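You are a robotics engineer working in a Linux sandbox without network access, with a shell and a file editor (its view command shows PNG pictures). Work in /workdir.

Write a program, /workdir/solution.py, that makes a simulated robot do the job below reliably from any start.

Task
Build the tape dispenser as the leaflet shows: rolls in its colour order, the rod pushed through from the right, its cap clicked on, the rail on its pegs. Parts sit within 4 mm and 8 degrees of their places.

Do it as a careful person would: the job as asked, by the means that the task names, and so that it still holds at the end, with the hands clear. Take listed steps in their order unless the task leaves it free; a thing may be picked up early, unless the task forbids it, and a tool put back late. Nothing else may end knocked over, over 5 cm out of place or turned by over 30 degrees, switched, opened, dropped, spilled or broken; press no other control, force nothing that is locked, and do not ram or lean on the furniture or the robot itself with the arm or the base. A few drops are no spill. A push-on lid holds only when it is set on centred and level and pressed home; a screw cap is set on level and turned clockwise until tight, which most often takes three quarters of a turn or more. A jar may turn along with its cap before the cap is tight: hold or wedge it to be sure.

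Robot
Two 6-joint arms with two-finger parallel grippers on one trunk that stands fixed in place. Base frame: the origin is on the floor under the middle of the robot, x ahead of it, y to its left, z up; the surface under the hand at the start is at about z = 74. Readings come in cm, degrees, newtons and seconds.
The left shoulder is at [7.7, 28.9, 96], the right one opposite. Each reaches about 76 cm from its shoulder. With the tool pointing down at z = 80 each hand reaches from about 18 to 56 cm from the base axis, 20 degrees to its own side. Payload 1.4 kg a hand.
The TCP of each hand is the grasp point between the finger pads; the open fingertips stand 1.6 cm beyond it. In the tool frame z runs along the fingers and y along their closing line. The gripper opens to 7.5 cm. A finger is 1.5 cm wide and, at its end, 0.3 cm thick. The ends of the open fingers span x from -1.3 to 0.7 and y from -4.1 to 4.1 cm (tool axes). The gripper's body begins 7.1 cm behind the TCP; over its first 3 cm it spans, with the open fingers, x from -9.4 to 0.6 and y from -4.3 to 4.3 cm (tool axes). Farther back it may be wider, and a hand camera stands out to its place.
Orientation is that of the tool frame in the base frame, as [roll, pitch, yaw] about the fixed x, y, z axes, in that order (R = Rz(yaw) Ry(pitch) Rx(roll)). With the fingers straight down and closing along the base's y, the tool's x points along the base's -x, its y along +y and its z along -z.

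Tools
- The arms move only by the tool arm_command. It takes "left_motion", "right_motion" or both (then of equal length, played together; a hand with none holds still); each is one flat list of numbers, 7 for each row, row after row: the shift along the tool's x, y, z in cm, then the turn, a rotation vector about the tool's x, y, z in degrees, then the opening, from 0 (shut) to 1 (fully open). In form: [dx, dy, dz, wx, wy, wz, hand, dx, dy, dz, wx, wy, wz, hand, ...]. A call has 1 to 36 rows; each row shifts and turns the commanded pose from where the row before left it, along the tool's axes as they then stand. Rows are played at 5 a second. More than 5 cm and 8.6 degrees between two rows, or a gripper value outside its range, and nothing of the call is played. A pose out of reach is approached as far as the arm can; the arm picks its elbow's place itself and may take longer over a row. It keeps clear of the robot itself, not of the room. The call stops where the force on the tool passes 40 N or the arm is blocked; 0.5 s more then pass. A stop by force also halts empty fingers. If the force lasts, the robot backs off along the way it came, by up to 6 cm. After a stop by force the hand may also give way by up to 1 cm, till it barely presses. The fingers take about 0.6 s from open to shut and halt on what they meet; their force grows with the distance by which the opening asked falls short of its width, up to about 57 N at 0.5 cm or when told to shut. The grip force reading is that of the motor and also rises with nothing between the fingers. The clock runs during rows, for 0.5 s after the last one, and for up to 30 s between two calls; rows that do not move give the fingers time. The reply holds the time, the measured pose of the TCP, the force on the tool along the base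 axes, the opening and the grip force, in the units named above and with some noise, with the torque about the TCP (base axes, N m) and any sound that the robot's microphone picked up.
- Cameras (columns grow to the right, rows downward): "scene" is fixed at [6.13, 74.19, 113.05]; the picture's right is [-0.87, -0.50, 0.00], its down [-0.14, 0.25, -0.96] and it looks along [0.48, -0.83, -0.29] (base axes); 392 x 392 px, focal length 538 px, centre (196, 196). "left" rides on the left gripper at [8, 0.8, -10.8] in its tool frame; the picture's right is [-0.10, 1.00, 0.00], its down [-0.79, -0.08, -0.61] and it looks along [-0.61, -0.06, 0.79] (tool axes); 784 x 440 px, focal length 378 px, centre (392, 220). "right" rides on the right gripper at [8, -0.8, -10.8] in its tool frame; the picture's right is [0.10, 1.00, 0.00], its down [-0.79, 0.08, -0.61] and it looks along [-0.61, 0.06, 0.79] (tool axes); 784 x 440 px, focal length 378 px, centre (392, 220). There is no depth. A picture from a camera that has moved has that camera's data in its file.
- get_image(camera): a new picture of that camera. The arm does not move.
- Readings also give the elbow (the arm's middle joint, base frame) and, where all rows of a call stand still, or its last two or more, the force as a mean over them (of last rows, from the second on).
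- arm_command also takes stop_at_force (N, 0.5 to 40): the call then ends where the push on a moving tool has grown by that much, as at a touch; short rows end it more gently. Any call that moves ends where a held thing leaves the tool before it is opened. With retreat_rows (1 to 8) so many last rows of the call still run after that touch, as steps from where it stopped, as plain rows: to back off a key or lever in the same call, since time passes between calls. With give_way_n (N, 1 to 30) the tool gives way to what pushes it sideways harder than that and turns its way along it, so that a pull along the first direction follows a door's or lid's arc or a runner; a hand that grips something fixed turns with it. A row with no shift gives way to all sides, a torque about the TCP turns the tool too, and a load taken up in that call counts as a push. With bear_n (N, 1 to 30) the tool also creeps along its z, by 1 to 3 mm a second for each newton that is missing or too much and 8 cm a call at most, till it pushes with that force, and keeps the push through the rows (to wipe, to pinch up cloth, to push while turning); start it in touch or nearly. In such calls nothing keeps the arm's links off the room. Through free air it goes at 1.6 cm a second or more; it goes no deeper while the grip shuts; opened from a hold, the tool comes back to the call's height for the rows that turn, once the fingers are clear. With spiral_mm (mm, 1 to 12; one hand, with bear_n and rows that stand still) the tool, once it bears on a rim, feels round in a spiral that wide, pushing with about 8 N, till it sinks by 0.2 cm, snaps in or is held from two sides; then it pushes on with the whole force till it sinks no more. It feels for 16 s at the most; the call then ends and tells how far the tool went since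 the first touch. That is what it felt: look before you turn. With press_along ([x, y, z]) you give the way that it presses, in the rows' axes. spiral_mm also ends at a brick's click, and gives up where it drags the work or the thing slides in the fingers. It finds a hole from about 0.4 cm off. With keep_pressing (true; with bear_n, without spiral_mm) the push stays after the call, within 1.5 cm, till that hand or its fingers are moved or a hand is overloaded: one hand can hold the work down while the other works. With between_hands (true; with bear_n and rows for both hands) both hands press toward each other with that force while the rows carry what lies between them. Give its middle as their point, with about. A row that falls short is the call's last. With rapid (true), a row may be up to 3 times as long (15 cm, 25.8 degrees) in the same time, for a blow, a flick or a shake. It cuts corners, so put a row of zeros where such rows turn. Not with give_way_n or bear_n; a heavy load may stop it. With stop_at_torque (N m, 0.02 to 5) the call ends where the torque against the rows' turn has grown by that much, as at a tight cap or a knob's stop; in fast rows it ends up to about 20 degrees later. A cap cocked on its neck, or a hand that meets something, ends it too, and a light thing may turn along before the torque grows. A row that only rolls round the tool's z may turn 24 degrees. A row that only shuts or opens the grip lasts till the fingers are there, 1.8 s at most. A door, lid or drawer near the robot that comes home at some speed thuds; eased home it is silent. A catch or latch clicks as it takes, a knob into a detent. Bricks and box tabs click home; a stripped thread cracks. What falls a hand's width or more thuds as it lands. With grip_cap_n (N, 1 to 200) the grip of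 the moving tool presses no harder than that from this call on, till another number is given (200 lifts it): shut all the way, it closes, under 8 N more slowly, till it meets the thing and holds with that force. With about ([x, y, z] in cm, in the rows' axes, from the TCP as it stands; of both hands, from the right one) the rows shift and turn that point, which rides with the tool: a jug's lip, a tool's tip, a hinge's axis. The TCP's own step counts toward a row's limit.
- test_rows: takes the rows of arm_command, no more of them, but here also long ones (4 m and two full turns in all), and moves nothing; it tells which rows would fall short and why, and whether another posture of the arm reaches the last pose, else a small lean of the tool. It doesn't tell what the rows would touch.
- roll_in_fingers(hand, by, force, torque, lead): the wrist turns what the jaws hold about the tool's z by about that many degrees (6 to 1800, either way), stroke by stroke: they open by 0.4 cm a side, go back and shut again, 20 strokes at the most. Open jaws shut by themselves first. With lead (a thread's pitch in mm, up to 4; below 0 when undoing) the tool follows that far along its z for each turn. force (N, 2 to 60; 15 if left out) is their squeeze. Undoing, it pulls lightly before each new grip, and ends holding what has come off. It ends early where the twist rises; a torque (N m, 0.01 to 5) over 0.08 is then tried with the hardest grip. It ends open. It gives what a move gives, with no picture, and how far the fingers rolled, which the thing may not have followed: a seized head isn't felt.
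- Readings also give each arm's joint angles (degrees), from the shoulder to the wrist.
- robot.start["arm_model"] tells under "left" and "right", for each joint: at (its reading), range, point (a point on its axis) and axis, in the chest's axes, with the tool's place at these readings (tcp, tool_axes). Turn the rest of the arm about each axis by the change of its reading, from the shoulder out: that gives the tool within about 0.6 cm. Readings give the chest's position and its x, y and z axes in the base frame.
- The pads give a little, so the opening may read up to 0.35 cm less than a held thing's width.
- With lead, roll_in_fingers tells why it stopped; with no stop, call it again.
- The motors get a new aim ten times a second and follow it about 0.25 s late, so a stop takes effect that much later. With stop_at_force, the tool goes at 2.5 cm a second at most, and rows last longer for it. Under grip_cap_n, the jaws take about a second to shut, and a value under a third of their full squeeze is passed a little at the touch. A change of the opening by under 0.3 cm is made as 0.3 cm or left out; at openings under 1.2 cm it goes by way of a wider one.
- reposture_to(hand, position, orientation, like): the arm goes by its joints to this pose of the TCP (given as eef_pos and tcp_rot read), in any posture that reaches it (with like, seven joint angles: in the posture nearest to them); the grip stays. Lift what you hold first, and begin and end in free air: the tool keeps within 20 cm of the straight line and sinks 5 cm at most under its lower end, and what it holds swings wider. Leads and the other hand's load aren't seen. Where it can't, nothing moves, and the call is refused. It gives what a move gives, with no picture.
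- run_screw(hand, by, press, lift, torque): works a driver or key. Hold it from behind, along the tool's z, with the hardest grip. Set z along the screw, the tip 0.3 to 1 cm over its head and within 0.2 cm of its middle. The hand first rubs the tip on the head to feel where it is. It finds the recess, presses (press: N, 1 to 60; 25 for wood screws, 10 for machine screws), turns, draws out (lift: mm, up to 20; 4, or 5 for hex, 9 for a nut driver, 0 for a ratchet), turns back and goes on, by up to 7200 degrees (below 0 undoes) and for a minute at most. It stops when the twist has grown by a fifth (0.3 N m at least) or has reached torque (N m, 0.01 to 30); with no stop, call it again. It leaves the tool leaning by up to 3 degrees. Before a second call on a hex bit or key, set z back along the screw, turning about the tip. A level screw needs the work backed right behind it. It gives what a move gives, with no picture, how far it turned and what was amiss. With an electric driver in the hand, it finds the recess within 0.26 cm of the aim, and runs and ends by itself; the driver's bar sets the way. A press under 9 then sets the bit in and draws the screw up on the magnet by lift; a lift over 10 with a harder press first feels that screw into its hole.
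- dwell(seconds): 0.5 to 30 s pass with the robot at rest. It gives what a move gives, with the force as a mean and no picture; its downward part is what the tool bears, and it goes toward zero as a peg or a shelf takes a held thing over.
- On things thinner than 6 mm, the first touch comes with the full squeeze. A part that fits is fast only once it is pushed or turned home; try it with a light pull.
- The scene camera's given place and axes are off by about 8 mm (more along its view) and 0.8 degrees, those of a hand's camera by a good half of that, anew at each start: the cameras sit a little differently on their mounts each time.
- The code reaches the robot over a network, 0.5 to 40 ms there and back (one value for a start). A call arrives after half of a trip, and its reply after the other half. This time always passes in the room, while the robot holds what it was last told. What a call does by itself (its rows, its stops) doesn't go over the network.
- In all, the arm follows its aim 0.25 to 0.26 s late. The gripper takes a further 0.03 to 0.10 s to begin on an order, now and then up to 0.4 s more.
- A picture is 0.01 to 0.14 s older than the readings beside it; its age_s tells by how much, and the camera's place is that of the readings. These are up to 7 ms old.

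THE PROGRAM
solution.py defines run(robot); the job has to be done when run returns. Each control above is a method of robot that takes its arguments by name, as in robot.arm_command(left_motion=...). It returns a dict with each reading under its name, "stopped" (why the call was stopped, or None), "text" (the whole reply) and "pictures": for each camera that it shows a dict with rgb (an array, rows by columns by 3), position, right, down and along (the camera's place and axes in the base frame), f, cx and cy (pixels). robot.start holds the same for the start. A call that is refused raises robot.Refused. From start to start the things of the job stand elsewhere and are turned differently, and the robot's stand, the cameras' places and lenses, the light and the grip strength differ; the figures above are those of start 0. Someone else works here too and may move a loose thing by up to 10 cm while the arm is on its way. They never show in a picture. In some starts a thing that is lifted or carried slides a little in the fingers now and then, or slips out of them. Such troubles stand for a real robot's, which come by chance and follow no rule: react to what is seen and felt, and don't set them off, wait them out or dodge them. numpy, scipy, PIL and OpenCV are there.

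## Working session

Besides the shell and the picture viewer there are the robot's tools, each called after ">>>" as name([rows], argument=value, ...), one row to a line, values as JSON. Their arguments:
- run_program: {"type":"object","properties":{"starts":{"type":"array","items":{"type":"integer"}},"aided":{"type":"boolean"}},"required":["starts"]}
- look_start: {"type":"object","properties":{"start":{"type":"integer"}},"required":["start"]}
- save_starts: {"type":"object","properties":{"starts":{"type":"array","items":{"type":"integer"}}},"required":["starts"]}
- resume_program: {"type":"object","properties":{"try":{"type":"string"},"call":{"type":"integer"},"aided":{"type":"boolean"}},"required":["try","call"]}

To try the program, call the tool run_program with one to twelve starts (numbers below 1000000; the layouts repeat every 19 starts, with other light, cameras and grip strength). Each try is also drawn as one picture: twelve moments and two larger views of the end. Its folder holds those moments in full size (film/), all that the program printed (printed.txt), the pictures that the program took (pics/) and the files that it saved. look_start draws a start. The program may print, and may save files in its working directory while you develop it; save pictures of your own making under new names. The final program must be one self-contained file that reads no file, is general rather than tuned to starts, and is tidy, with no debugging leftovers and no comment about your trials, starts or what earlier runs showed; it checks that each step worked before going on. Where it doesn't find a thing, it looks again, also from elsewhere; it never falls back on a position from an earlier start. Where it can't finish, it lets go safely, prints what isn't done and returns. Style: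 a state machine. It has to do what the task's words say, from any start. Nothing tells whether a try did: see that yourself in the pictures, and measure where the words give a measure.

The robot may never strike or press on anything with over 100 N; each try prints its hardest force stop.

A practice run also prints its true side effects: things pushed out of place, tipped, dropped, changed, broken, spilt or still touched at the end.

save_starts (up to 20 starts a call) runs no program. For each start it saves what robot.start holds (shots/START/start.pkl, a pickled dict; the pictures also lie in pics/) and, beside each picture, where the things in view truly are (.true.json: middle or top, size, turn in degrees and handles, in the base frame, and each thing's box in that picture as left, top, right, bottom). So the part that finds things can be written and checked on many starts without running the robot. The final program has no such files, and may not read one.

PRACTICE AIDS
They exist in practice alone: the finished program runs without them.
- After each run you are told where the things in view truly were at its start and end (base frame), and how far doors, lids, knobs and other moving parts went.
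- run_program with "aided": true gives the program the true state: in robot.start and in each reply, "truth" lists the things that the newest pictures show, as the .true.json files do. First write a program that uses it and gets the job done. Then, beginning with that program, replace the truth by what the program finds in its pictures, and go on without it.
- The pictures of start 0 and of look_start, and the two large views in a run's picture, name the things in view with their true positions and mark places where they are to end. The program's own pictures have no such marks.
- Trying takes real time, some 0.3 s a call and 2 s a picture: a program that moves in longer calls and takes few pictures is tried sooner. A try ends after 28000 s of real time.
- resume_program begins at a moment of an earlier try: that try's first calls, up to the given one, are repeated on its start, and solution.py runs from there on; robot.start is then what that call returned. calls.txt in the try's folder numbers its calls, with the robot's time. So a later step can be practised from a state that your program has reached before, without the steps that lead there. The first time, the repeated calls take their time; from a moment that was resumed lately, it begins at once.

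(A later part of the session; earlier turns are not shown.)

```bash
cd /workdir && ls && ls runs/099_start195 runs/099_start195/pics && cat src/f_arm.py
```

```text
__pycache__
build.py
camstat.py
core.py
core_096.py
core_old.py
dbg.py
dims.py
e1.py
ed1.py
ed10.py
ed11.py
ed12.py
ed13.py
ed14.py
ed2.py
ed3.py
ed4.py
ed5.py
ed6.py
ed7.py
ed8.py
ed9.py
fake.py
fin.py
final_065.py
final_087.py
final_096.py
final_098.py
final_try.py
fit1.py
fl.sh
grid.py
kin.py
kv.py
ld.py
lg.sh
lib0.py
lib1.py
lint.py
meas.py
mont.py
o87.py
o96.py
o98.py
off.py
ov.py
p11.py
pics
plot.py
prep.py
prep2.py
r1.py
r2.py
runs
shots
slides.py
solution.py
src
src_bak1
src_bak10
src_bak11
src_bak12
src_bak2
src_bak3
src_bak4
src_bak5
src_bak6
src_bak7
src_bak8
src_bak9
start0
t1.py
t10.py
t100.pkl
t100.py
t101.py
t102.py
t102.txt
t103.py
t104.py
t105.py
t105.txt
t11.py
t12.py
t13.py
t14.py
t15.py
t16.py
t17.py
t18.py
t19.py
t2.py
t20.py
t21.py
t22.py
t23.py
t24.py
t25.py
t26.py
t27.py
t28.py
t29.py
t3.py
t30.py
t31.py
t32.py
t33.py
t34.py
t35.py
t36.py
t37.py
t38.py
t39.py
t4.py
t40.py
t41.py
t42.py
t43.py
t44.py
t45.py
t46.py
t47.py
t48.py
t49.py
t5.py
t50.py
t51.py
t52.py
t53.py
t54.py
t55.py
t56.py
t57.py
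t6.py
t60.py
t61.pkl
t61.py
t62.py
t63.py
t64.py
t65.py
t65a.pkl
t65b.pkl
t66.py
t67.py
t68.py
t69.py
t7.py
t70.py
t71.py
t72.py
t73.py
t74.pkl
t74.py
t75.py
t76.py
t77.py
t78.py
t79.py
t8.py
t80.py
t81.py
t82.py
t83.py
t84.py
t85.py
t86.py
t87.py
t88.py
t89.py
t9.py
t90.py
t91.py
t92.py
t93.py
t94.py
t95.py
t96.py
t97.py
t98.py
t99.py
v
why.py
x1.py
x10.py
x2.py
x3.py
x4.py
x5.py
x6.py
x7.py
x8.py
x9.py
xboard.py
xbump.py
xdeep.py
xdev.py
xdrop.py
xf.py
xland.py
xrail.py
xrec.py
xs.py
xstop.py
runs/099_start195:
calls.txt
film
film.png
pics
printed.txt
solution.py

runs/099_start195/pics:
000_left.json
000_left.png
000_right.json
000_right.png
000_scene.json
000_scene.png
002_left.json
002_left.png
# ---------------------------------------------------------------- one arm

FRICTION = np.array([0.23, 0.65, 0.56, 0.35, 0.43, 0.45])   # degrees by which each joint trails its aim
STIFFNESS = np.array([80.0, 80, 80, 11, 10, 10])            # N m per radian
FLEX = 0.022                                                 # cm for each newton that the motors do not see
HELD_UP = 6.0                                                # degrees of lag that no load explains
PLAY = 0.15
BOARD_GUESS = (36.0, 0.0, 74.8)


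def tool_axes(yaw=0.0, pitch=0.0, roll=0.0):
    """Fingers down with the camera on the near side, then leaned forward, sideways and turned."""
    return spin(Z, yaw) @ spin(X, roll) @ spin(Y, 180 - pitch)


def eased(count):
    return (1 - np.cos(np.pi * np.arange(1, count + 1) / count)) / 2


class Lag:
    """By how many degrees each joint trails its aim: a bias from loads, and friction against its motion."""

    SCATTER = np.array([0.05] * 3 + [0.0027] * 3)   # of the tool, from one stop to the next

    def __init__(self):
        self.bias, self.friction = np.zeros(6), FRICTION.copy()
        self.cov = np.diag(np.repeat([0.5, 0.12], 6)) ** 2

    def at(self, lead):
        return self.bias + self.friction * lead

    def lead(self, lag):
        return np.clip((lag - self.bias) / self.friction, -1, 1)

    def doubt(self, bias, friction=0.0):
        self.cov = self.cov + np.diag(np.repeat([bias, friction], 6)) ** 2

    def learn(self, lead, lag, jacobian):
        """Takes in the lag of the joints that were sliding when a move ended."""
        spread = np.linalg.pinv(jacobian) * self.SCATTER
        scatter, sliding = spread @ spread.T, np.abs(lead) == 1
        self.cov[:6, :6] += 0.2 * scatter
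        H = np.c_[np.eye(6), np.diag(lead)][sliding]
        noise = (scatter + 0.002 * np.eye(6))[sliding][:, sliding]
        gain = self.cov @ H.T @ np.linalg.inv(H @ self.cov @ H.T + noise)
        step = gain @ (lag - self.at(lead))[sliding]
        self.bias = self.bias + step[:6]
        self.friction = np.clip(self.friction + step[6:], 0.3 * FRICTION, 2.5 * FRICTION)
        self.cov = self.cov - gain @ H @ self.cov


def send(paths, **options):
    """Plays joint aims and openings on one arm or both; tells why the motion was cut short, if it was."""
    arms = list(paths)
    for first in range(0, len(paths[arms[0]]), 36):
        pieces = {arm: path[first:first + 36] for arm, path in paths.items()}
        reply = arms[0].robot.arm_command(**{arm.hand + "_motion": arm.rows(pieces[arm]) for arm in arms}, **options)
        for arm in arms:
            arm.aim, arm.opening = pieces[arm][-1]
            arm.read(reply)
        for arm in arms: TRACE.append(dict(hand=arm.hand, aims=np.array([p[0] for p in paths[arm][first:first + 36]]), q=arm.q, bias=np.c_[arm.lag.bias, arm.lag.friction], f=reply[arm.hand + "_wrist_force"], t=reply[arm.hand + "_ft_torque"], load=arm.load and arm.load.name, time=reply["time"], text=reply["text"], J=arm.kin.jacobian(arm.q)))  #dev
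        if reply["stopped"] or "short" in reply["text"]:
            note("STOP", reply["stopped"], reply["text"][:200])  #dev
            for arm in arms:
                arm.resync()
            return reply["stopped"] or "fell short"
    return None


class Arm:
    """A hand with its camera. Poses are the true ones, in the board's frame."""

    def __init__(self, robot, hand):
        self.robot, self.hand, self.side = robot, hand, 1 if hand == "left" else -1
        self.kin = Kinematics(robot.start, hand)
        self.cal = Calibration(self.kin, BOARD_GUESS)
        self.q, self.slack, self.lag = None, np.zeros(6), Lag()
        self.mount, self.gain = None, 1.0
        self.load, self.hold, self.grasp, self.origin = None, None, None, None
        self.read(robot.start)
        self.aim, self.opening = self.q, min(self.width, OPEN)

    def read(self, reply):
        roll, pitch, yaw = reply[self.hand + "_tcp_rot"]
        self.reading = shift(*reply[self.hand + "_eef_pos"]) @ spin(Z, yaw) @ spin(Y, pitch) @ spin(X, roll)
        rounded, q = np.array(reply[self.hand + "_joint angles"])[JOINTS], self.kin.inverse(self.reading)
        q = rounded if q is None or np.abs(q - rounded).max() > 3 else q
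        if self.q is not None:
            self.slack = np.clip(self.slack + (q - self.q) / PLAY, -1, 1)
        self.q, self.reply, self.width = q, reply, reply[self.hand + "_gripper_width"]

    def resync(self):
        self.aim = self.q + self.lag.at(0)
        self.lag.doubt(0.5)

    @property
    def pose(self):
        return self.cal.pose(self.q, self.slack)

    def joints(self, pose):
        """Motor angles for a pose, or None if it is not well within reach."""
        q = self.cal.joints(pose)
        if q is None or q[2] < 18 or (q < self.kin.limits[:, 0] + 3).any() or (q > self.kin.limits[:, 1] - 3).any():
            return None
        return q

    def strain(self, q):
        """How awkward a posture is: 0 when easy, about 1 near a limit."""
        room = np.minimum(q - self.kin.limits[:, 0], self.kin.limits[:, 1] - q)
        return (np.maximum(1 - room / 20, 0) ** 2).sum() + max((55 - q[2]) / 37, 0) ** 2

    def solids(self, q=None, width=None):
        """The hand and the forearm."""
        q = self.q if q is None else q
        tool, points, axes = self.kin.chain(q)
        along = unit(points[3] - points[2])
        forearm = inverse(tool) @ frame(np.array([along, axes[2], cross(along, axes[2])]).T, points[3])
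        pose = self.cal.pose(q, self.slack)
        return hand_solids(pose, self.width if width is None else width) + [(FOREARM, pose @ forearm)]

    def rows(self, path):
        numbers, before = [], self.aim
        for aim, opening in path:
            step = inverse(self.kin.forward(before)) @ self.kin.forward(aim)
            numbers += [*step[:3, 3], *np.degrees(rotvec(step[:3, :3])), min(max(opening / OPEN, 0), 1)]
            before = aim
        return [float(n) for n in numbers]

    def play(self, aims, opening=None, **options):
        opening = self.opening if opening is None else opening
        return send({self: [(aim, opening) for aim in aims]}, **options)

    def relax(self):
        """Takes the aim back to where the arm is, so that it presses on nothing."""
        way = self.q + self.lag.at(0) - self.aim
        self.play([self.aim + s * way for s in np.linspace(0, 1, int(np.abs(way).sum() / 7) + 2)[1:]])

    def led(self, path):
        """Aims that run ahead of a joint path by as much as each joint trails, and the joints' last directions."""
        lead, aims = self.lag.lead(self.aim - self.q), []
        for before, q in zip([self.q, *path], path):
            lead = np.clip(lead + (q - before) / 0.08, -1, 1)
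            aims.append(q + self.lag.at(lead))
        return aims, lead

    def follow(self, path, opening=None, free=True, **options):
        """Moves along a joint path and comes to rest. A move in free air teaches the lag."""
        start, (aims, lead) = self.q, self.led(path)
        stopped = self.play(aims + aims[-1:], opening, **options)
        way = np.abs(self.q - start).max()
        self.lag.doubt(min(0.01 + 0.015 * way, 0.4), min(0.005 + 0.003 * way, 0.06))
        if free and not stopped:
            if np.abs(self.aim - self.q).max() > HELD_UP:
                self.relax()
                raise Trouble("the %s hand has met something on its way" % self.hand)
            driven = ((path[-1] - np.array([start, *path])) * lead).max(0) > 0.7
            self.lag.learn(lead * driven, self.aim - self.q, self.kin.jacobian(self.q))
            if not self.load and np.abs(self.lag.bias).max() > 2.5:   # more than any sag: a stop has put the aim off
                self.aim, self.lag.bias = self.aim - self.lag.bias, np.zeros(6)
        return stopped

    def swing(self, *goals, opening=None, speed=16.0):
        """Moves every joint evenly to its goal, from one posture to the next."""
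        path = []
        for start, goal in zip((self.q, *goals), goals):
            poses = [self.kin.forward(start + s * (goal - start)) for s in np.linspace(0, 1, 7)]
            far, angle = 6 * np.max([apart(a, b) for a, b in zip(poses, poses[1:])], axis=0)
            path += [start + s * (goal - start) for s in eased(int(np.pi / 2 * max(far * 5 / speed, angle / 7)) + 2)]
        return self.follow(path, opening)

    def through(self, poses):
        """The joint path through poses, of which the first is about the present one."""
        path = [self.cal.joints(pose, self.slack) for pose in poses]
        if any(q is None for q in path):
            raise Trouble("a move is out of reach")
        return [q + (self.q - path[0]) * s for q, s in zip(path, np.linspace(1, 0, len(path)))][1:]

    def line(self, goal, speed=4.0, opening=None, **options):
        return self.follow(self.through([self.pose, *between(self.pose, goal, speed)]), opening, **options)

    def reach(self, goal, tolerance):
        """Goes straight to a pose in free air, again if a load makes the hand fall short of it."""
        for _ in range(4):
            if apart(self.pose, goal)[0] > tolerance:
                self.line(goal)

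    def arrive(self, goal, way=-1.5 * Z):
        """Comes to a pose along a way, with a run-up for every joint: only that makes the stop repeatable."""
        start, end = (self.cal.joints(pose) for pose in (shift(*-way) @ goal, goal))
        if start is None or end is None:
            raise Trouble("a move is out of reach")
        side = np.where(end - start > -0.2, 1, -1)
        run, end = side * np.maximum(np.abs(end - start), 1.0), self.cal.joints(goal, side)
        back = end - run - self.q
        path = [self.q + s * back for s in eased(int(np.abs(back).max() / 2) + 2)]
        return self.follow(path + [end - s * run for s in np.linspace(1, 0, 5)])

    def grip(self, opening, force=200):
        self.play([self.aim], opening, grip_cap_n=force)

    def picture(self):
        view = View(self.robot.get_image(camera=self.hand)["pictures"][self.hand], self.gain)
        self.gain = view.gain
        if self.mount is None:
            self.find_mount(view)
        return view

    def find_mount(self, view):
        """Where the camera truly sits on the hand, from the outline of the open fingers."""
        view.pose = inverse(self.reading) @ view.given
        fit = Fit(finger_outline(self.width), np.eye(4), [0.45] * 3 + [0.4] * 3, [view])
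        if fit.support > 0.8:
            self.mount = inverse(fit.pose) @ view.pose

    def look(self, free=True):
        """A picture with the camera's true pose. In free air it also teaches the calibration."""
        view, back = self.picture(), inverse(self.mount)
        view.stand(self.pose, self.mount, self.width)
        fix = grid_fix(view, view.pose)
        if fix is not None:
            fix = self.whole_cells(view, fix)
        if fix is not None:
            view.stand(fix @ back, self.mount, self.width)
            view.fixed = True
            if free:
                self.cal.learn(self.q, self.slack, view.tool)
            self.cal.pin(self.q, self.slack, view.tool)
        return view

    def whole_cells(self, view, fix):
        """Settles which grid cells are in view, by the calibration and by the board's rims."""
        cells = [None, None]
        for _ in range(2 if self.cal.anchor is not None else 0):
            steps = [range(-2, 3) if cell is None else [cell] for cell in cells]
            options = [shift(GRID * i, GRID * j) @ fix for i, j in itertools.product(*steps)]
            misfit = self.cal.misfit(self.q, self.slack, [T @ inverse(self.mount) for T in options])
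            best, second = np.sort([*misfit, np.inf])[:2]
            if best < self.cal.GATE and second > 2 * best + 10:
                return options[misfit.argmin()]
            cells = edge_cells(view, fix)
        cells = edge_cells(view, fix)
        return None if None in cells else shift(GRID * cells[0], GRID * cells[1]) @ fix


class Push:
    """A hand that bears along a line through a point of its tool, with the give of its joints made up for."""

    def __init__(self, arm, origin, point, way):
        self.arm, self.origin, self.point, self.way = arm, origin, np.asarray(point, float), way
        self.force, self.trim = 0.0, np.zeros(6)

    @property
    def depth(self):
        """How far the hand has come beyond its origin."""
        return self.way @ (apply(self.arm.pose, self.point) - apply(self.origin, self.point)) - FLEX * self.force

    def posture(self, depth):
        q = self.arm.cal.joints(shift(*(depth + FLEX * self.force) * self.way) @ self.origin, self.arm.slack)
        if q is None:
            raise Trouble("a push is out of reach")
        return q

    def give(self, q):
        """The degrees by which each joint gives under one newton."""
        way = self.way @ self.arm.cal.robot[:3, :3]
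        lever = self.arm.kin.forward(q)[:3, :3] @ self.point
        return np.degrees(np.degrees(np.r_[way, cross(lever, way)] @ self.arm.kin.jacobian(q)) / 100 / STIFFNESS)

    def path(self, depth):
        """Rows toward a depth, which also take out what the hand is off its line."""
        arm, q = self.arm, self.posture(depth)
        self.trim = 0.8 * self.trim + 0.6 * (self.posture(self.depth) - arm.q)
        goal = q + arm.lag.at(0) + self.force * self.give(q) + self.trim
        return [(arm.aim + s * (goal - arm.aim), arm.opening) for s in (1 / 3, 2 / 3, 1)]


class Weight(Push):
    """A push that holds a thing down; how deep the hand is tells nothing about the work."""

    depth = 0.0


class Press:
    """One hand drives along its line while the other, if there is one, stands its ground against it."""

    def __init__(self, driver, anvil=None, balance=0.0):
        self.driver, self.anvil, self.balance = driver, anvil, balance
        self.snapped, self.force, self.short = False, 0.0, 0.0

    @property
    def backed(self):
        return self.anvil.depth if self.anvil else 0.0

    def step(self, depth):
        paths = {self.driver.arm: self.driver.path(depth)}
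        if self.anvil:
            self.anvil.force = self.driver.force + self.balance
            paths[self.anvil.arm] = self.anvil.path(0)
        stopped, leeway = send(paths), 4 + self.driver.force / 4
        self.balance = np.clip(self.balance - 1.6 * self.backed, -leeway, leeway)
        self.snapped |= any(sound in self.driver.arm.reply["text"] for sound in ("snap", "click"))
        note("  vice %.1f %.1f  %.2f %.2f" % (self.driver.force, self.balance, self.driver.depth, self.backed), *[(difference(shift(*p.depth * p.way) @ p.origin, p.arm.pose) * [1, 1, 1, 57, 57, 57])[[0, 2, 3, 5]] for p in (self.driver, self.anvil) if p], self.driver.arm.reply[self.driver.arm.hand + "_wrist_force"], "SNAP" * self.snapped)  #dev
        if stopped:
            self.driver.force = self.balance = 0.0
        return stopped

    def close(self, depth, rate, most, known=0.0):
        """Presses on to a depth, a snap or the most force, then eases off; keeps that force and the shortfall.

        The force grows by up to that rate in each step in which the hand falls behind, and faster
        while it is under one that is known to be needed.
        """
        driver = self.driver
        for _ in range(100):
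            before = driver.depth
            if self.step(min(before + 0.8, depth + 0.3 - self.backed)):
                break
            if driver.depth + self.backed > depth or self.snapped or driver.force > most:
                break
            gain = max(rate, (known - driver.force) / 2)
            driver.force = max(driver.force + gain * max(1 - (driver.depth - before) / 0.6, -1.5), 0)
        reached, balance = driver.depth, self.balance
        self.force, self.short = driver.force, depth - reached - self.backed
        note("pressed %d steps %.1f N short %.2f" % (_, self.force, self.short), self.snapped)  #dev
        tru(driver.arm, "end")  #dev
        for share in np.linspace(1, 0, int(self.force / 5) + 2)[1:]:
            driver.force, self.balance = share * self.force, share * balance
            if self.step(reached):
                break
        for push in filter(None, (driver, self.anvil)):
            push.arm.lag.doubt(0.5)
```

>>> save_starts(starts=[195])

```text
shots/195: start.pkl, pics/000_scene.true.json, pics/000_right.true.json, pics/000_left.true.json
```

View /workdir/runs/099_start195/pics/000_left.png

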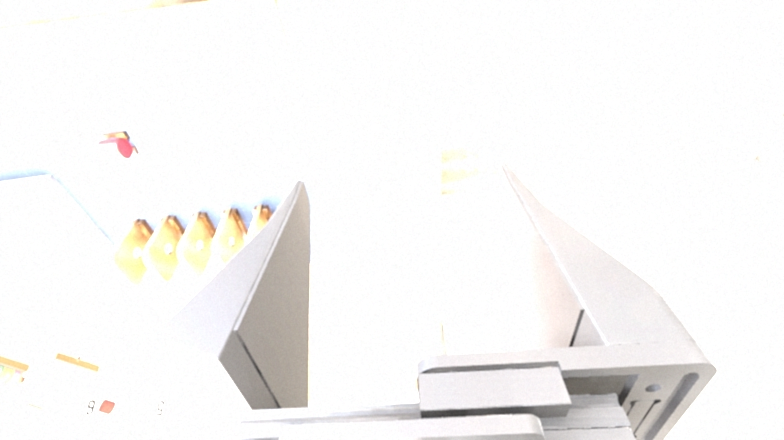

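View /workdir/runs/099_start195/pics/002_left.png

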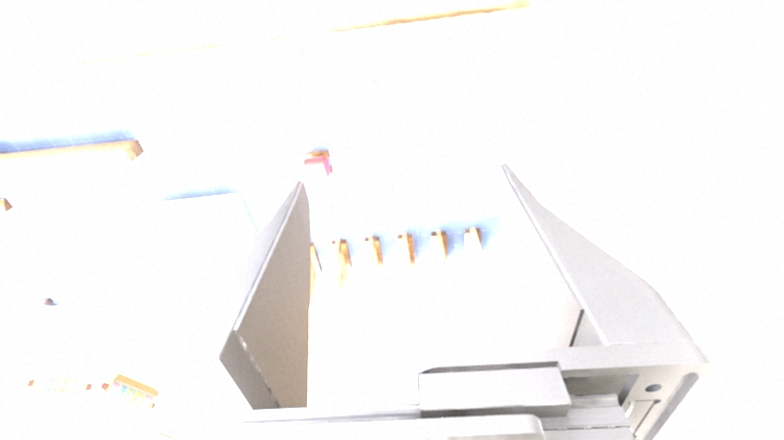

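```bash
cd /workdir && wc -l src/* && cat runs/099_start195/printed.txt runs/099_start195/calls.txt; cat src/d_*.py; cat kv.py build.py
```

```text
   190 src/a_head.py
   155 src/b_kin.py
   258 src/c_view.py
   173 src/d_fit.py
   136 src/e_parts.py
   333 src/f_arm.py
    86 src/g_find.py
   219 src/h_scene.py
   354 src/i_hands.py
   494 src/j_job.py
  2398 total
Traceback (most recent call last):
  File "solution.py", line 2354, in run
    Job(robot).run()
    ~~~~~~~~~~~~~~^^
  File "solution.py", line 2345, in run
    state = getattr(self, state)() or self.next_state()
            ~~~~~~~~~~~~~~~~~~~~^^
  File "solution.py", line 1903, in get_bearings
    view = self.look(arm)
  File "solution.py", line 1452, in look
    view = arm.look(free)
  File "solution.py", line 1123, in look
    view, back = self.picture(), inverse(self.mount)
                                 ~~~~~~~^^^^^^^^^^^^
  File "solution.py", line 65, in inverse
    return frame(T[:3, :3].T, -T[:3, :3].T @ T[:3, 3])
                 ~^^^^^^^^
TypeError: 'NoneType' object is not subscriptable
1 3.4 s arm_command
2 3.4 s get_image
# ---------------------------------------------------------------- fitting outlines

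def along_path(points, spacing):
    """Evenly spaced points of a polyline, with its direction at each."""
    points = np.asarray(points, float)
    steps = np.diff(points, axis=0)
    lengths = np.maximum(np.linalg.norm(steps, axis=1), 1e-9)
    ends = np.cumsum(lengths)
    count = max(int(ends[-1] / spacing), 1)
    at = (np.arange(count) + 0.5) * ends[-1] / count
    i = np.searchsorted(ends, at)
    directions = steps[i] / lengths[i, None]
    return points[i + 1] - directions * (ends[i] - at)[:, None], directions


def closed(points):
    return np.vstack([points, points[:1]])


class Shape:
    """A rigid part: convex bodies, and borders of its faces that show as edges.

    A border is a polyline and its face's normal; the face lies to the left of it. The colour
    is one for all, or one for each outlined body.
    """

    def __init__(self, colour, bodies, outlined=(), borders=(), spacing=0.3):
        self.colours, self.spacing = (colour,) if isinstance(colour, str) else colour, spacing
        self.solids = [Solid(points) for points in bodies]
        self.outlined = [self.solids[i] for i in outlined]
        self.points = np.vstack([solid.points for solid in self.solids])
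        self.borders = np.zeros((0, 4, 3))
        for path, normal in borders:
            points, directions = along_path(path, spacing)
            normals = np.tile(np.asarray(normal, float), (len(points), 1))
            rows = np.stack([points, directions, np.cross(normals, directions), normals], 1)
            self.borders = np.vstack([self.borders, rows])

    def at(self, pose):
        return [(solid, pose) for solid in self.solids]

    def edges(self, view, pose, others):
        """Visible edge points in the part's frame, their outward picture normals and their body (-1 on borders)."""
        eye = apply(inverse(pose), view.pose[:3, 3])
        sight = eye - self.borders[:, 0]
        facing = (sight * self.borders[:, 3]).sum(1) > 0.15 * np.linalg.norm(sight, axis=1)
        rows = [self.borders[facing, :3]]
        for solid in self.outlined:
            corners = view.project(apply(pose, solid.points)).astype(np.float32)
            hull = cv2.convexHull(corners, returnPoints=False).ravel()
            points, directions = along_path(closed(solid.points[hull]), self.spacing)
            rows.append(np.stack([points, directions, solid.centre - points], 1))
        points, directions, inward = np.vstack(rows).transpose(1, 0, 2)
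        body = np.repeat(np.arange(len(rows)) - 1, [len(row) for row in rows])
        uv, ahead, within = (view.project(apply(pose, points + 0.01 * d)) for d in (0, directions, inward))
        normals = (ahead - uv)[:, ::-1] * [1, -1]
        normals /= np.maximum(np.linalg.norm(normals, axis=1, keepdims=True), 1e-9)
        normals *= -np.sign(((within - uv) * normals).sum(1, keepdims=True))
        keep = view.inside(uv, 6) & (apply(inverse(view.pose) @ pose, points)[:, 2] > 2)
        if "steel" in self.colours:   # its underside mirrors the mat
            keep &= (body != self.colours.index("steel")) | (points * (1, 0, 1) @ pose[2, :3] > -0.2)
        if keep.any():
            world = apply(pose, points[keep])
            keep[keep] = ~view.hidden(world, others) & ~view.hidden(world, self.at(pose), -0.03, fingers=False)
        return points[keep], normals[keep], body[keep]


def edge_candidates(view, colours, uv, normals, body, reach):
    """Offsets along the normals at which the picture has an edge of that material, and their scores."""
    t = np.arange(-reach - 4, reach + 5)
    line = uv[:, None] + t[:, None] * normals[:, None]
    beside = 1.2 * normals[:, None, ::-1] * [1, -1]
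    rgb = sum(sample(view.raw, line + k * beside) for k in (-1, 0, 1)) * view.gain / 3
    material = np.choose(body.clip(0, len(colours) - 1)[:, None], [view.likeness(c, line) for c in colours])
    material = np.maximum(material, 0.6 * view.likeness("glare", line))

    def moved(values, *offsets):
        return sum(values[:, 4 + k:len(t) - 4 + k] for k in offsets) / len(offsets)

    slope = np.zeros(rgb.shape[:2])
    slope[:, 1:-1] = np.linalg.norm(rgb[:, 2:] - rgb[:, :-2], axis=2)
    before, here, after = (moved(slope, k) for k in (-1, 0, 1))
    step = np.linalg.norm(moved(rgb, 2, 3) - moved(rgb, -2, -3), axis=2)
    contrast = np.minimum(2 * here, step) / (moved(rgb, 0).mean(2) + 40)
    score = contrast ** 2 / (contrast ** 2 + 0.2 ** 2) * (0.15 + 0.85 * moved(material, -3, -4))
    score *= 1 - 0.5 * (body >= 0)[:, None] * moved(material, 3, 4)
    score *= (here >= before) & (here > after) & view.inside(line[:, 4:-4], 5)
    bend = np.maximum(2 * here - before - after, 1e-6).clip(np.abs(after - before))
    return t[4:-4] + 0.5 * (after - before) / bend, score


class Fit:
    """The pose at which a shape's edges match the pictures best, near an expected pose.

    The spread holds the expected error along (cm) and about (degrees) the shape's own axes through the pivot.
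    Of the `count` edge points in sight, `support` is the share that the pictures bear out.
    """

    def __init__(self, shape, expected, spread, views, others=(), pivot=(0, 0, 0)):
        self.shape, self.views, self.others, self.pivot = shape, views, others, np.array(pivot, float)
        self.scale = np.r_[spread[:3], np.radians(spread[3:])]
        self.pose, self.state = expected, np.zeros(6)
        self.support, self.count = 0.0, 0
        if self.measure(None):
            self.guess()
            self.refine((3, 2))
        if self.measure(6):
            self.refine((2, 1.3, 1))
        if self.measure(4):
            self.refine((1, 0.8, 0.8))
            self.count, self.support = len(self.J), float((self.matches(1.2)[1] > 0.2).mean())

    @property
    def sure(self):
        return self.count > 25 and self.support > 0.6

    @property
    def evidence(self):
        return self.count * (self.support - 0.5)

    def measure(self, reach):
        found = []
        for view in self.views:
            points, normals, body = self.shape.edges(view, self.pose, self.others)
            if len(points):
                T = inverse(view.pose) @ self.pose
                local = apply(T, points)
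                pull = np.c_[normals, -(normals * local[:, :2]).sum(1) / local[:, 2]]
                pull = pull * view.f / local[:, 2:] @ T[:3, :3]
                J = np.c_[pull, np.cross(points - self.pivot, pull)] * self.scale
                found.append((view, view.project(apply(self.pose, points)), normals, body, J))
        if sum(len(f[1]) for f in found) < 8:
            return False
        self.J, self.step = np.vstack([f[4] for f in found]), np.zeros(6)
        self.reach = reach or int(np.clip(2.5 * np.percentile(np.linalg.norm(self.J, axis=1), 80), 6, 45))
        candidates = [edge_candidates(f[0], self.shape.colours, *f[1:4], self.reach) for f in found]
        self.offsets, self.scores = (np.vstack(c) for c in zip(*candidates))
        return True

    def guess(self):
        """Random search over the whole spread, narrowing round the best matches."""
        random, few = np.random.default_rng(0), slice(None, None, 1 + len(self.J) // 250)
        J, scores, rows = self.J[few], self.scores[few], np.arange(len(self.J[few]))
        best, width = np.zeros((1, 6)), 1.2
        for blur in (self.reach / 7, self.reach / 12, self.reach / 20, 0):
            blur = max(blur, 1.2)
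            shifts = np.arange(-int(2.5 * blur), int(2.5 * blur) + 1)
            padded = np.pad(scores, ((0, 0), (len(shifts), len(shifts))))
            profile = np.max([np.roll(padded, k, 1) * np.exp(-0.5 * (k / blur) ** 2) for k in shifts], axis=0)
            parents = best[random.integers(len(best), size=1500)]
            tried = np.vstack([best, parents + width * random.normal(size=parents.shape)])
            tried *= self.scale > 0
            columns = np.rint(tried @ J.T + self.reach + len(shifts)).astype(int).clip(0, profile.shape[1] - 1)
            merit = profile[rows, columns].mean(1) - 0.006 * (tried ** 2).sum(1)
            best, width = tried[np.argsort(-merit)[:12]], width / 2.5
        self.step = best[0]

    def matches(self, width):
        misses = self.offsets - (self.J @ self.step)[:, None]
        value = self.scores * np.exp(-0.5 * (misses / width) ** 2)
        rows, best = np.arange(len(value)), value.argmax(1)
        return self.offsets[rows, best], value[rows, best]

    def refine(self, widths):
        for width in widths:
            targets, weights = self.matches(width)
            weighted = self.J.T * weights * 0.5
            self.step = np.linalg.solve(weighted @ self.J + np.eye(6), weighted @ targets - self.state)
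        move = self.step * self.scale
        self.pose = self.pose @ frame(turn(move[3:]), move[:3] + self.pivot) @ shift(*-self.pivot)
        self.state = self.state + self.step


from dbg import *
import sys,glob
class R: start=pickle.load(open('/workdir/shots/0/start.pkl','rb'))
def keep(run):
    d=glob.glob('/workdir/runs/%s*'%run)[0];return pickle.load(open(d+'/keep.pkl','rb'))
def kview(k):
    v=View(dict(rgb=cv2.imdecode(k['jpg'],1),f=k['f'],cx=392,cy=220,right=[1,0,0],down=[0,1,0],along=[0,0,1],position=[0,0,0]))
    v.stand(k['tool'],inverse(k['tool'])@k['pose'],k['width']);v.fixed=k['fixed'];return v
def scene(k):
    S=Scene(R)
    for p,T in zip(S.parts,k['parts']): p.pose=T
    return S
def draw(k,zoom=1,crop=None,S=None):
    v=kview(k);S=S or scene(k)
    im=cv2.resize(v.raw.astype(np.uint8),None,fx=zoom,fy=zoom,interpolation=cv2.INTER_CUBIC)
    for p in S.parts:
        if p.pose is None: continue
        pts,n,o=p.shape.edges(v,p.pose,S.bodies([p]))
        for q in v.project(apply(p.pose,pts))[::2 if zoom<2 else 1]: cv2.circle(im,(int(round((q[0]*zoom-.5)*16)),int(round((q[1]*zoom-.5)*16))),12,(0,255,0),-1,cv2.LINE_AA,4)
    if crop: im=im[int(crop[1]*zoom):int(crop[3]*zoom),int(crop[0]*zoom):int(crop[2]*zoom)]
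    return Image.fromarray(im)
if __name__=='__main__':
    K=keep(sys.argv[1]);raw='raw' in sys.argv;idx=[int(a) for a in sys.argv[4:] if a!='raw']
    mont([Image.fromarray(kview(K[i]).raw.astype(np.uint8)) if raw else draw(K[i]) for i in idx],'/workdir/v/a.png',int(sys.argv[2]),float(sys.argv[3]),idx)
"""build.py [extra.py ...] [RUN:CALL]   development build;   build.py final   the tidy one"""
import glob,sys,pickle,base64,re
parts=sorted(glob.glob('/workdir/src/[a-y]_*.py'))
def source(): return ''.join(open(p).read() for p in parts)
if __name__=='__main__':
    s=source()
    open('/workdir/core.py','w').write(s)
    if 'final' in sys.argv:
        s=''.join(l for l in s.splitlines(True) if not l.rstrip().endswith('#dev'))
        open('/workdir/solution.py','w').write(re.sub(r'\n{4,}','\n\n\n',s).rstrip()+'\n');sys.exit()
    extra=''.join('\n\n'+open(f).read() for f in sys.argv[1:] if f.endswith('.py'))
    for a in sys.argv[1:]:
        if ':' in a:
            run,n=a.split(':');C=pickle.load(open(glob.glob('/workdir/runs/%s*'%run)[0]+'/ck.pkl','rb'))
            c=[c for c in C if c['n']==int(n)][-1];print(c['state'],c['time'])
            extra+='\nCKPT=%r\n'%base64.b64encode(pickle.dumps(c))
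    open('/workdir/solution.py','w').write(s.rstrip()+'\n'+extra)
```

View /workdir/runs/099_start195/pics/000_right.png

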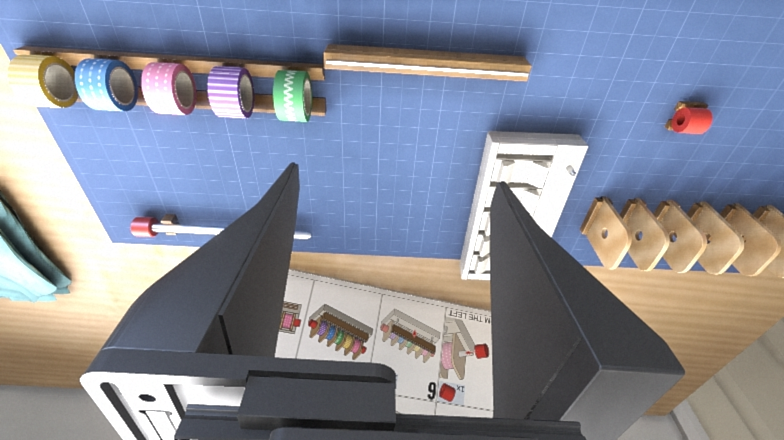

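View /workdir/runs/099_start195/pics/000_scene.png

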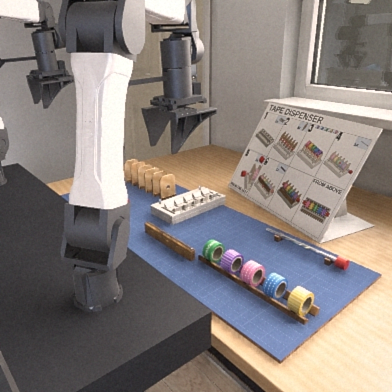

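```bash
cd /workdir && cat runs/099_start195/pics/000_left.json runs/099_start195/pics/002_left.json runs/099_start195/pics/000_right.json; cat src/c_view.py; cat camstat.py
```

```text
{"position": [19.01, 45.84, 113.37], "right": [0.0879, 0.996, 0.0145], "down": [0.7881, -0.0785, 0.6105], "along": [0.6092, -0.0422, -0.7919], "f": 378.3, "cx": 392.0, "cy": 220.0, "age_s": 0.031}{"position": [19.0, 26.75, 110.43], "right": [0.0963, 0.9953, -0.0134], "down": [0.8373, -0.0737, 0.5417], "along": [0.5382, -0.0634, -0.8405], "f": 378.3, "cx": 392.0, "cy": 220.0, "age_s": 0.017}{"position": [22.71, -13.77, 111.91], "right": [-0.1041, 0.9946, 0.008], "down": [0.7886, 0.0776, 0.61], "along": [0.606, 0.0699, -0.7924], "f": 378.3, "cx": 392.0, "cy": 220.0, "age_s": 0.018}# ---------------------------------------------------------------- pictures

GRID = 2.0
BOARD = np.array([17.0, 43.0])
MAT_COLOUR = np.array([101.0, 120.0, 158.0])


def ground(points):
    """The level of the board, or of the table round it, under these points."""
    return -0.8 * (np.abs(points[..., :2]) > BOARD + 0.5).any(-1)


def sample(image, uv):
    """Bilinear samples at pixel coordinates; zero outside the picture."""
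    points = (uv.reshape(-1, 2) - 0.5).clip(-9999, 9999).astype(np.float32)
    padded = np.zeros((-(-max(len(points), 1) // 1000) * 1000, 2), np.float32)
    padded[:len(points)] = points
    out = cv2.remap(image, padded.reshape(-1, 1000, 2), None, cv2.INTER_LINEAR, borderValue=0)
    channels = image.shape[2:]
    return out.reshape((-1,) + channels)[:len(points)].reshape(uv.shape[:-1] + channels).astype(np.float32)


def ramp(value, low, high):
    return np.clip((value - low) / (high - low), 0, 1)


def square(size):
    return np.ones((size, size), np.uint8)


def band(value, low, high, soft):
    return ramp(value, low - soft, low + soft) * (1 - ramp(value, high - soft, high + soft))


def mat_gain(raw, otherwise):
    """The factors that give the mat about its standard colour, or those given if too little of it shows."""
    small = cv2.GaussianBlur(raw.astype(np.float32), (0, 0), 2)[::4, ::4].reshape(-1, 3) + 1
    r, g, b = small.T
    mat = (b > 1.18 * r) & (b > 1.08 * g) & (g > 0.97 * r) & (g < 1.5 * r) & (b > 20)
    if mat.any():
        blueness = np.log(b / r)
        mat &= (blueness > 0.63 * np.percentile(blueness[mat], 75)) & (b > 0.5 * np.percentile(b[mat], 85))
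    if mat.sum() < 300:
        return otherwise
    gain = (MAT_COLOUR + 1) / np.median(small[mat], axis=0)
    return np.float32(gain[1] * (gain / gain[1]) ** 0.6)


class Shades:
    """The colours of a picture, scaled by a gain."""

    def __init__(self, raw, gain):
        self.raw = raw.astype(np.float32)
        r, g, b = cv2.split(np.log(cv2.GaussianBlur(self.raw * gain, (0, 0), 1.0) + 8))
        self.warm, self.tint, self.light = r - b, r + b - 2 * g, g - float(np.log(MAT_COLOUR[1] + 8))
        self.hue, self.chroma = np.degrees(np.arctan2(self.tint, self.warm)), np.hypot(self.tint, self.warm)

    def hued(self, low, high, chroma):
        half = (high - low) / 2
        outside = ramp(np.abs(wrap(self.hue - low - half)), half - 3, half + 3)
        return (1 - outside) * ramp(self.chroma, 0.8 * chroma, 1.2 * chroma)


COLOURS = {
    "mat": lambda s: s.hued(143, 179, 0.24) * (1 - ramp(s.chroma, 0.6, 0.7)) * ramp(s.light, -1.3, -1.0),
    "white": lambda s: band(s.warm, -0.17, 0.24, 0.05) * band(s.tint, -0.17, 0.14, 0.04) * ramp(s.light, -0.6, -0.3),
    "steel": lambda s: band(s.warm, -0.2, 0.4, 0.05) * band(s.tint, -0.17, 0.14, 0.04) * ramp(s.light, -0.6, -0.3),
    "wood": lambda s: np.max([s.hued(-22, 20, 0.25), 0.4 * s.hued(-42, 0, 0.25),   # a roll throws its colour on it
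                              s.hued(-50, 20, 0.13) * ramp(s.raw[..., 0], 240, 250)], axis=0),
    "table": lambda s: ramp(s.warm, -0.1, 0.1),
    "glare": lambda s: np.maximum(ramp(s.light, 0.3, 0.5) * (1 - ramp(s.chroma, 0.15, 0.3)),
                                  ramp(s.raw[..., 1], 238, 250)),
    "dark": lambda s: band(s.warm, -0.33, 0.33, 0.05) * (1 - ramp(s.light, 0.0, 0.25)),
    "red": lambda s: np.maximum(s.hued(26, 56, 0.42), 0.45 * s.hued(50, 70, 0.55)),    # in shade, red is like pink
    "rosy": lambda s: np.max([s.hued(56, 96, 0.17), s.hued(88, 136, 0.24),
                              0.45 * s.hued(40, 62, 0.55)], axis=0),                   # over wood, pink is like red
    "violet": lambda s: s.hued(56, 136, 0.24) * ramp(s.hue, 56, 136),
    "blue": lambda s: np.maximum(s.hued(180, 228, 0.2), s.hued(162, 200, 0.62)),
    "green": lambda s: np.maximum(s.hued(234, 292, 0.22), 0.45 * s.hued(280, 306, 0.22)),
    "yellow": lambda s: np.maximum(s.hued(298, 338, 0.2), 0.45 * s.hued(330, 345, 0.4)),   # in shade, like wood
}


class View:
    """One picture of a hand camera, with the camera's pose and the fingers in front of it."""

    def __init__(self, picture, gain=1.0):
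        self.raw = np.ascontiguousarray(np.asarray(picture["rgb"])[..., :3], np.uint8)
        self.f, self.centre = picture["f"], np.array([picture["cx"], picture["cy"]])
        self.size = np.array(self.raw.shape[1::-1])
        self.given = frame(square_up(np.array([picture[k] for k in ("right", "down", "along")]).T), picture["position"])
        self.pose, self.fixed, self.fingers, self.tool = None, False, [], None
        self.gain, self.uncovered = mat_gain(self.raw, gain), None
        shades = Shades(self.raw, self.gain)
        self.maps = {colour: (255 * rule(shades) + 0.5).astype(np.uint8) for colour, rule in COLOURS.items()}

    def stand(self, tool, mount, width):
        """Sets the pose of the hand that took the picture."""
        self.tool, self.pose = tool, tool @ mount
        self.fingers = finger_solids(tool, width) + [(PALM, tool)]

    def map(self, colour):
        """How much each pixel looks like that material, from 0 to 1."""
        return self.maps[colour].astype(np.float32) / 255

    def likeness(self, colour, uv):
        """The same, at these pixel coordinates."""
        return sample(self.maps[colour], uv) / 255

    def rays(self, uv):
        return np.c_[(uv - self.centre) / self.f, np.ones(len(uv))]

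    def project(self, points, pose=None):
        local = apply(inverse(self.pose if pose is None else pose), points)
        return self.centre + self.f * local[..., :2] / np.maximum(local[..., 2:], 0.5)

    def inside(self, uv, border=2):
        return ((uv > border) & (uv < self.size - border)).all(-1)

    def onto(self, uv, z, pose=None):
        """Where the sight lines of these pixels meet the level z."""
        pose = self.pose if pose is None else pose
        rays = self.rays(uv) @ pose[:3, :3].T
        return pose[:3, 3] + rays * ((z - pose[2, 3]) / np.minimum(rays[:, 2], -1e-3))[:, None]

    def clear(self):
        """The pixels that the hands do not cover."""
        if self.uncovered is None:
            mask = np.ones(self.raw.shape[:2], np.uint8)
            for solid, T in self.fingers:
                points = apply(T, solid.points)
                if apply(inverse(self.pose), points)[:, 2].max() > 2:
                    cv2.fillConvexPoly(mask, cv2.convexHull(self.project(points).clip(-9999, 9999).astype(np.int32)), 0)
            self.uncovered = cv2.erode(mask, square(11))
        return self.uncovered

    def hidden(self, points, others=(), margin=0.12, fingers=True):
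        """Which points lie behind the fingers or behind one of the (solid, pose) pairs."""
        eye, out = self.pose[:3, 3], np.zeros(len(points), bool)
        rays = points - eye
        rays = rays / np.linalg.norm(rays, axis=1, keepdims=True)
        for solid, T in itertools.chain(self.fingers if fingers else (), others):
            middle = apply(T, solid.centre) - eye
            close = middle @ middle - np.maximum(rays @ middle, 0) ** 2 < (solid.radius + 3 * abs(margin)) ** 2
            if close.any():
                back = inverse(T)
                out[close] |= solid.blocks(apply(back, eye), apply(back, points[close]), margin)
        return out


def grid_points(view):
    """Sub-pixel points on the mat's thin bright lines, with the lines' normals."""
    mat = cv2.morphologyEx((view.map("mat") > 0.5).astype(np.uint8), cv2.MORPH_CLOSE, square(3))
    mat = cv2.erode(mat, square(7), borderValue=0) > 0
    if mat.sum() < 2000:
        return np.zeros((0, 2)), np.zeros((0, 2))
    grey = cv2.GaussianBlur(np.log(view.raw[..., :2].sum(2, np.float32) + 30), (0, 0), 1.1)
    gx, gy = (cv2.Sobel(grey, cv2.CV_32F, i, 1 - i) / 8 for i in (1, 0))
    xx, xy, yy = (cv2.Sobel(grey, cv2.CV_32F, i, 2 - i) / 4 for i in (2, 1, 0))
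    angle = np.arctan2(cv2.GaussianBlur(2 * gx * gy, (0, 0), 3), cv2.GaussianBlur(gx * gx - gy * gy, (0, 0), 3)) / 2
    nx, ny = np.cos(angle), np.sin(angle)
    crest = -(xx * nx * nx + 2 * xy * nx * ny + yy * ny * ny)
    offset = (gx * nx + gy * ny) / np.maximum(crest, 1e-6)
    on = mat & (crest > max(2.6 * np.median(np.abs((xx - yy)[mat])), 0.002)) & (np.abs(offset) < 0.6)
    rows, columns = np.nonzero(on)
    normals = np.c_[nx[on], ny[on]]
    return np.c_[columns, rows] + 0.5 + normals * offset[on][:, None], normals


def grid_fix(view, guess):
    """The camera's pose from the grid, true up to whole cells; None if the grid is not clear."""
    uv, normals = grid_points(view)
    if len(uv) < 200:
        return None
    R, t, rays = guess[:3, :3], guess[:3, 3], view.rays(uv)
    planes = np.cross(rays, np.c_[-normals[:, 1], normals[:, 0], np.zeros(len(uv))])
    planes /= np.linalg.norm(planes, axis=1, keepdims=True)
    for scale in (0.2, 0.15, 0.1, 0.07, 0.05):
        turned = planes @ R.T
        along = np.abs(turned[:, :2]).argmin(1)
        error, J = turned[np.arange(len(uv)), along], np.cross(turned, EYE[along])[:, 2]
        weighted = J / (1 + (error / scale) ** 2) ** 2
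        R = turn(-Z * (weighted @ error) / (weighted @ J + 0.3)) @ R
    keep = (np.abs(error) < 0.17) & (rays @ R[2] < -0.3 * np.linalg.norm(rays, axis=1))
    rays, across = rays[keep], 1 - along[keep]
    if min((across == 0).sum(), (across == 1).sum()) < 50:
        return None
    index = np.arange(len(rays))
    few = np.concatenate([index[across == k][::max(1, (across == k).sum() // 350)] for k in (0, 1)])
    heights = t[2] + np.arange(-2.5, 2.51, 0.1)

    def regularity(rotation):
        d = rays[few] @ rotation.T
        waves = np.exp(-2j * np.pi / GRID * heights[:, None] * d[np.arange(len(few)), across[few]] / d[:, 2])
        sums = np.array([waves[:, across[few] == k].mean(1) for k in (0, 1)])
        i = np.abs(sums).sum(0).argmax()
        return np.abs(sums[:, i]).sum(), rotation, heights[i], -np.angle(sums[:, i]) * GRID / 2 / np.pi

    def most_regular(rotations):
        return max(map(regularity, rotations), key=lambda result: result[0])

    for tilts in ((0,), np.arange(-4, 5) * 0.026):
        best = most_regular(turn([a, b, 0]) @ R for a in tilts for b in tilts)
        for step in (0.02, 0.01, 0.005):
            for _ in range(4):
                tried = most_regular(turn(s * step * a) @ best[1] for a in EYE for s in (1, -1))
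                if tried[0] <= best[0]:
                    break
                best = tried
        if best[0] > 1.7:
            break
    _, R, height, phase = best
    t = np.r_[phase + GRID * np.round((t[:2] - phase) / GRID), height]
    for scale in (5, 4, 3, 2, 1.5, 1, 0.7, 0.5, 0.5):
        d = rays @ R.T
        on_line = t - d * (t[2] / d[:, 2])[:, None]
        on_line[index, across] = np.round(on_line[index, across] / GRID) * GRID
        direction = EYE[1 - across]
        planes = np.cross(on_line - t, direction)
        pixels = view.f / np.linalg.norm((planes @ R)[:, :2], axis=1)
        error = (planes * d).sum(1) * pixels
        J = np.c_[-np.cross(direction, d), np.cross(d, planes)] * pixels[:, None]
        weighted = J.T / (1 + (error / scale) ** 2) ** 2
        information = weighted @ J + np.diag([1, 1, 1, 100, 100, 100])
        step = -np.linalg.solve(information, weighted @ error)
        t, R = t + step[:3], turn(step[3:]) @ R
    good = np.abs(error) < 1
    clear = min(good[across == k].mean() for k in (0, 1)) > 0.6
    if not clear or np.sqrt(np.diag(np.linalg.inv(information))[:3].max()) > 0.1:
        return None
    return frame(R, t)


def edge_cells(view, pose):
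    """By how many cells the pose is off along x and along y, where a rim of the board shows it."""
    mat = cv2.morphologyEx(view.map("mat"), cv2.MORPH_CLOSE, square(3)) * view.clear()
    table = view.map("table") * view.clear()
    _, labels, stats, _ = cv2.connectedComponentsWithStats((cv2.erode(mat, square(7)) > 0.5).astype(np.uint8))
    u, v = np.meshgrid(np.arange(4, view.size[0], 8), np.arange(4, view.size[1], 8))
    solid = (labels[v, u] > 0) & (stats[labels[v, u], 4] > 2500)
    seen = view.onto(np.c_[u[solid], v[solid]], 0, pose)
    seen = seen[np.linalg.norm(seen - pose[:3, 3], axis=1) < 3 * pose[2, 3]]
    cells = [None, None]
    for k in (0, 1) if len(seen) > 50 else ():
        best = 8.0
        run = np.arange(seen[:, 1 - k].min(), seen[:, 1 - k].max(), 0.5)
        for sign in (1, -1):
            outer = np.sort(sign * seen[:, k])[-4]
            for rim in 1 + GRID * (np.floor((outer - 1) / GRID) + np.arange(3)):
                points = np.zeros((3, len(run), 3))
                points[..., 1 - k], points[..., k] = run, sign * (rim + np.array([[-0.45], [0.45], [1.5]]))
                uv = view.project(points, pose)
                length = 0.5 * (sample(mat, uv[0]) * (1 - sample(mat, uv[1])) * sample(table, uv[2]) > 0.5).sum()
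                if length > best:
                    best, cells[k] = length, int(round(sign * (BOARD[k] - rim) / GRID))
    return cells


from dbg import *
import glob,sys,os
def stat(rgb):
    a=cv2.GaussianBlur(rgb.astype(np.float32),(0,0),2)[::4,::4]+2;r,g,b=cv2.split(a)
    m=(b>1.15*r)&(b>1.08*g)&(g>0.93*r)&(g<1.7*r)&(b>15)
    if m.sum()<200: return None
    m&=b>0.6*np.percentile(b[m],85)
    med=np.median(a[m],0)-2
    G=rgb[...,1].astype(np.float32);hp=G-cv2.GaussianBlur(G,(0,0),1.5)
    noise=1.48*np.median(np.abs(hp[::4,::4][m]))/med[1]
    g1=np.hypot(*np.gradient(cv2.GaussianBlur(G,(0,0),0.5)));g2=np.hypot(*np.gradient(cv2.GaussianBlur(G,(0,0),2.5)))
    sharp=np.percentile(g1,99.7)/np.percentile(g2,99.7)
    return med[1],np.log(med[2]/med[0]),np.log(med[0]*med[2]/med[1]**2),noise,sharp,(rgb.max(2)>=254).mean(),m.mean()
def allstats():
    out=[]
    for d in glob.glob('/workdir/shots/*'):
        if not os.path.exists(d+'/start.pkl'): continue
        s=pickle.load(open(d+'/start.pkl','rb'))
        for h in('left','right'):
            t=stat(np.asarray(s['pictures'][h]['rgb'])[...,:3])
            if t is None: print('no mat',d,h)
            else: out.append((int(d.split('/')[-1]),h[0],*t))
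    return out
if __name__=='__main__':
    out=allstats();print(len(out),'cameras')
    for k,n in enumerate(('green','b/r','tint','noise','sharp','sat','mat share')):
        o=sorted(out,key=lambda x:x[2+k]);f=lambda L:' '.join('%d%s:%.3g'%(x[0],x[1],x[2+k]) for x in L)
        print(n,'| low',f(o[:6]),'| median %.3g'%o[len(o)//2][2+k],'| high',f(o[-6:]))
```

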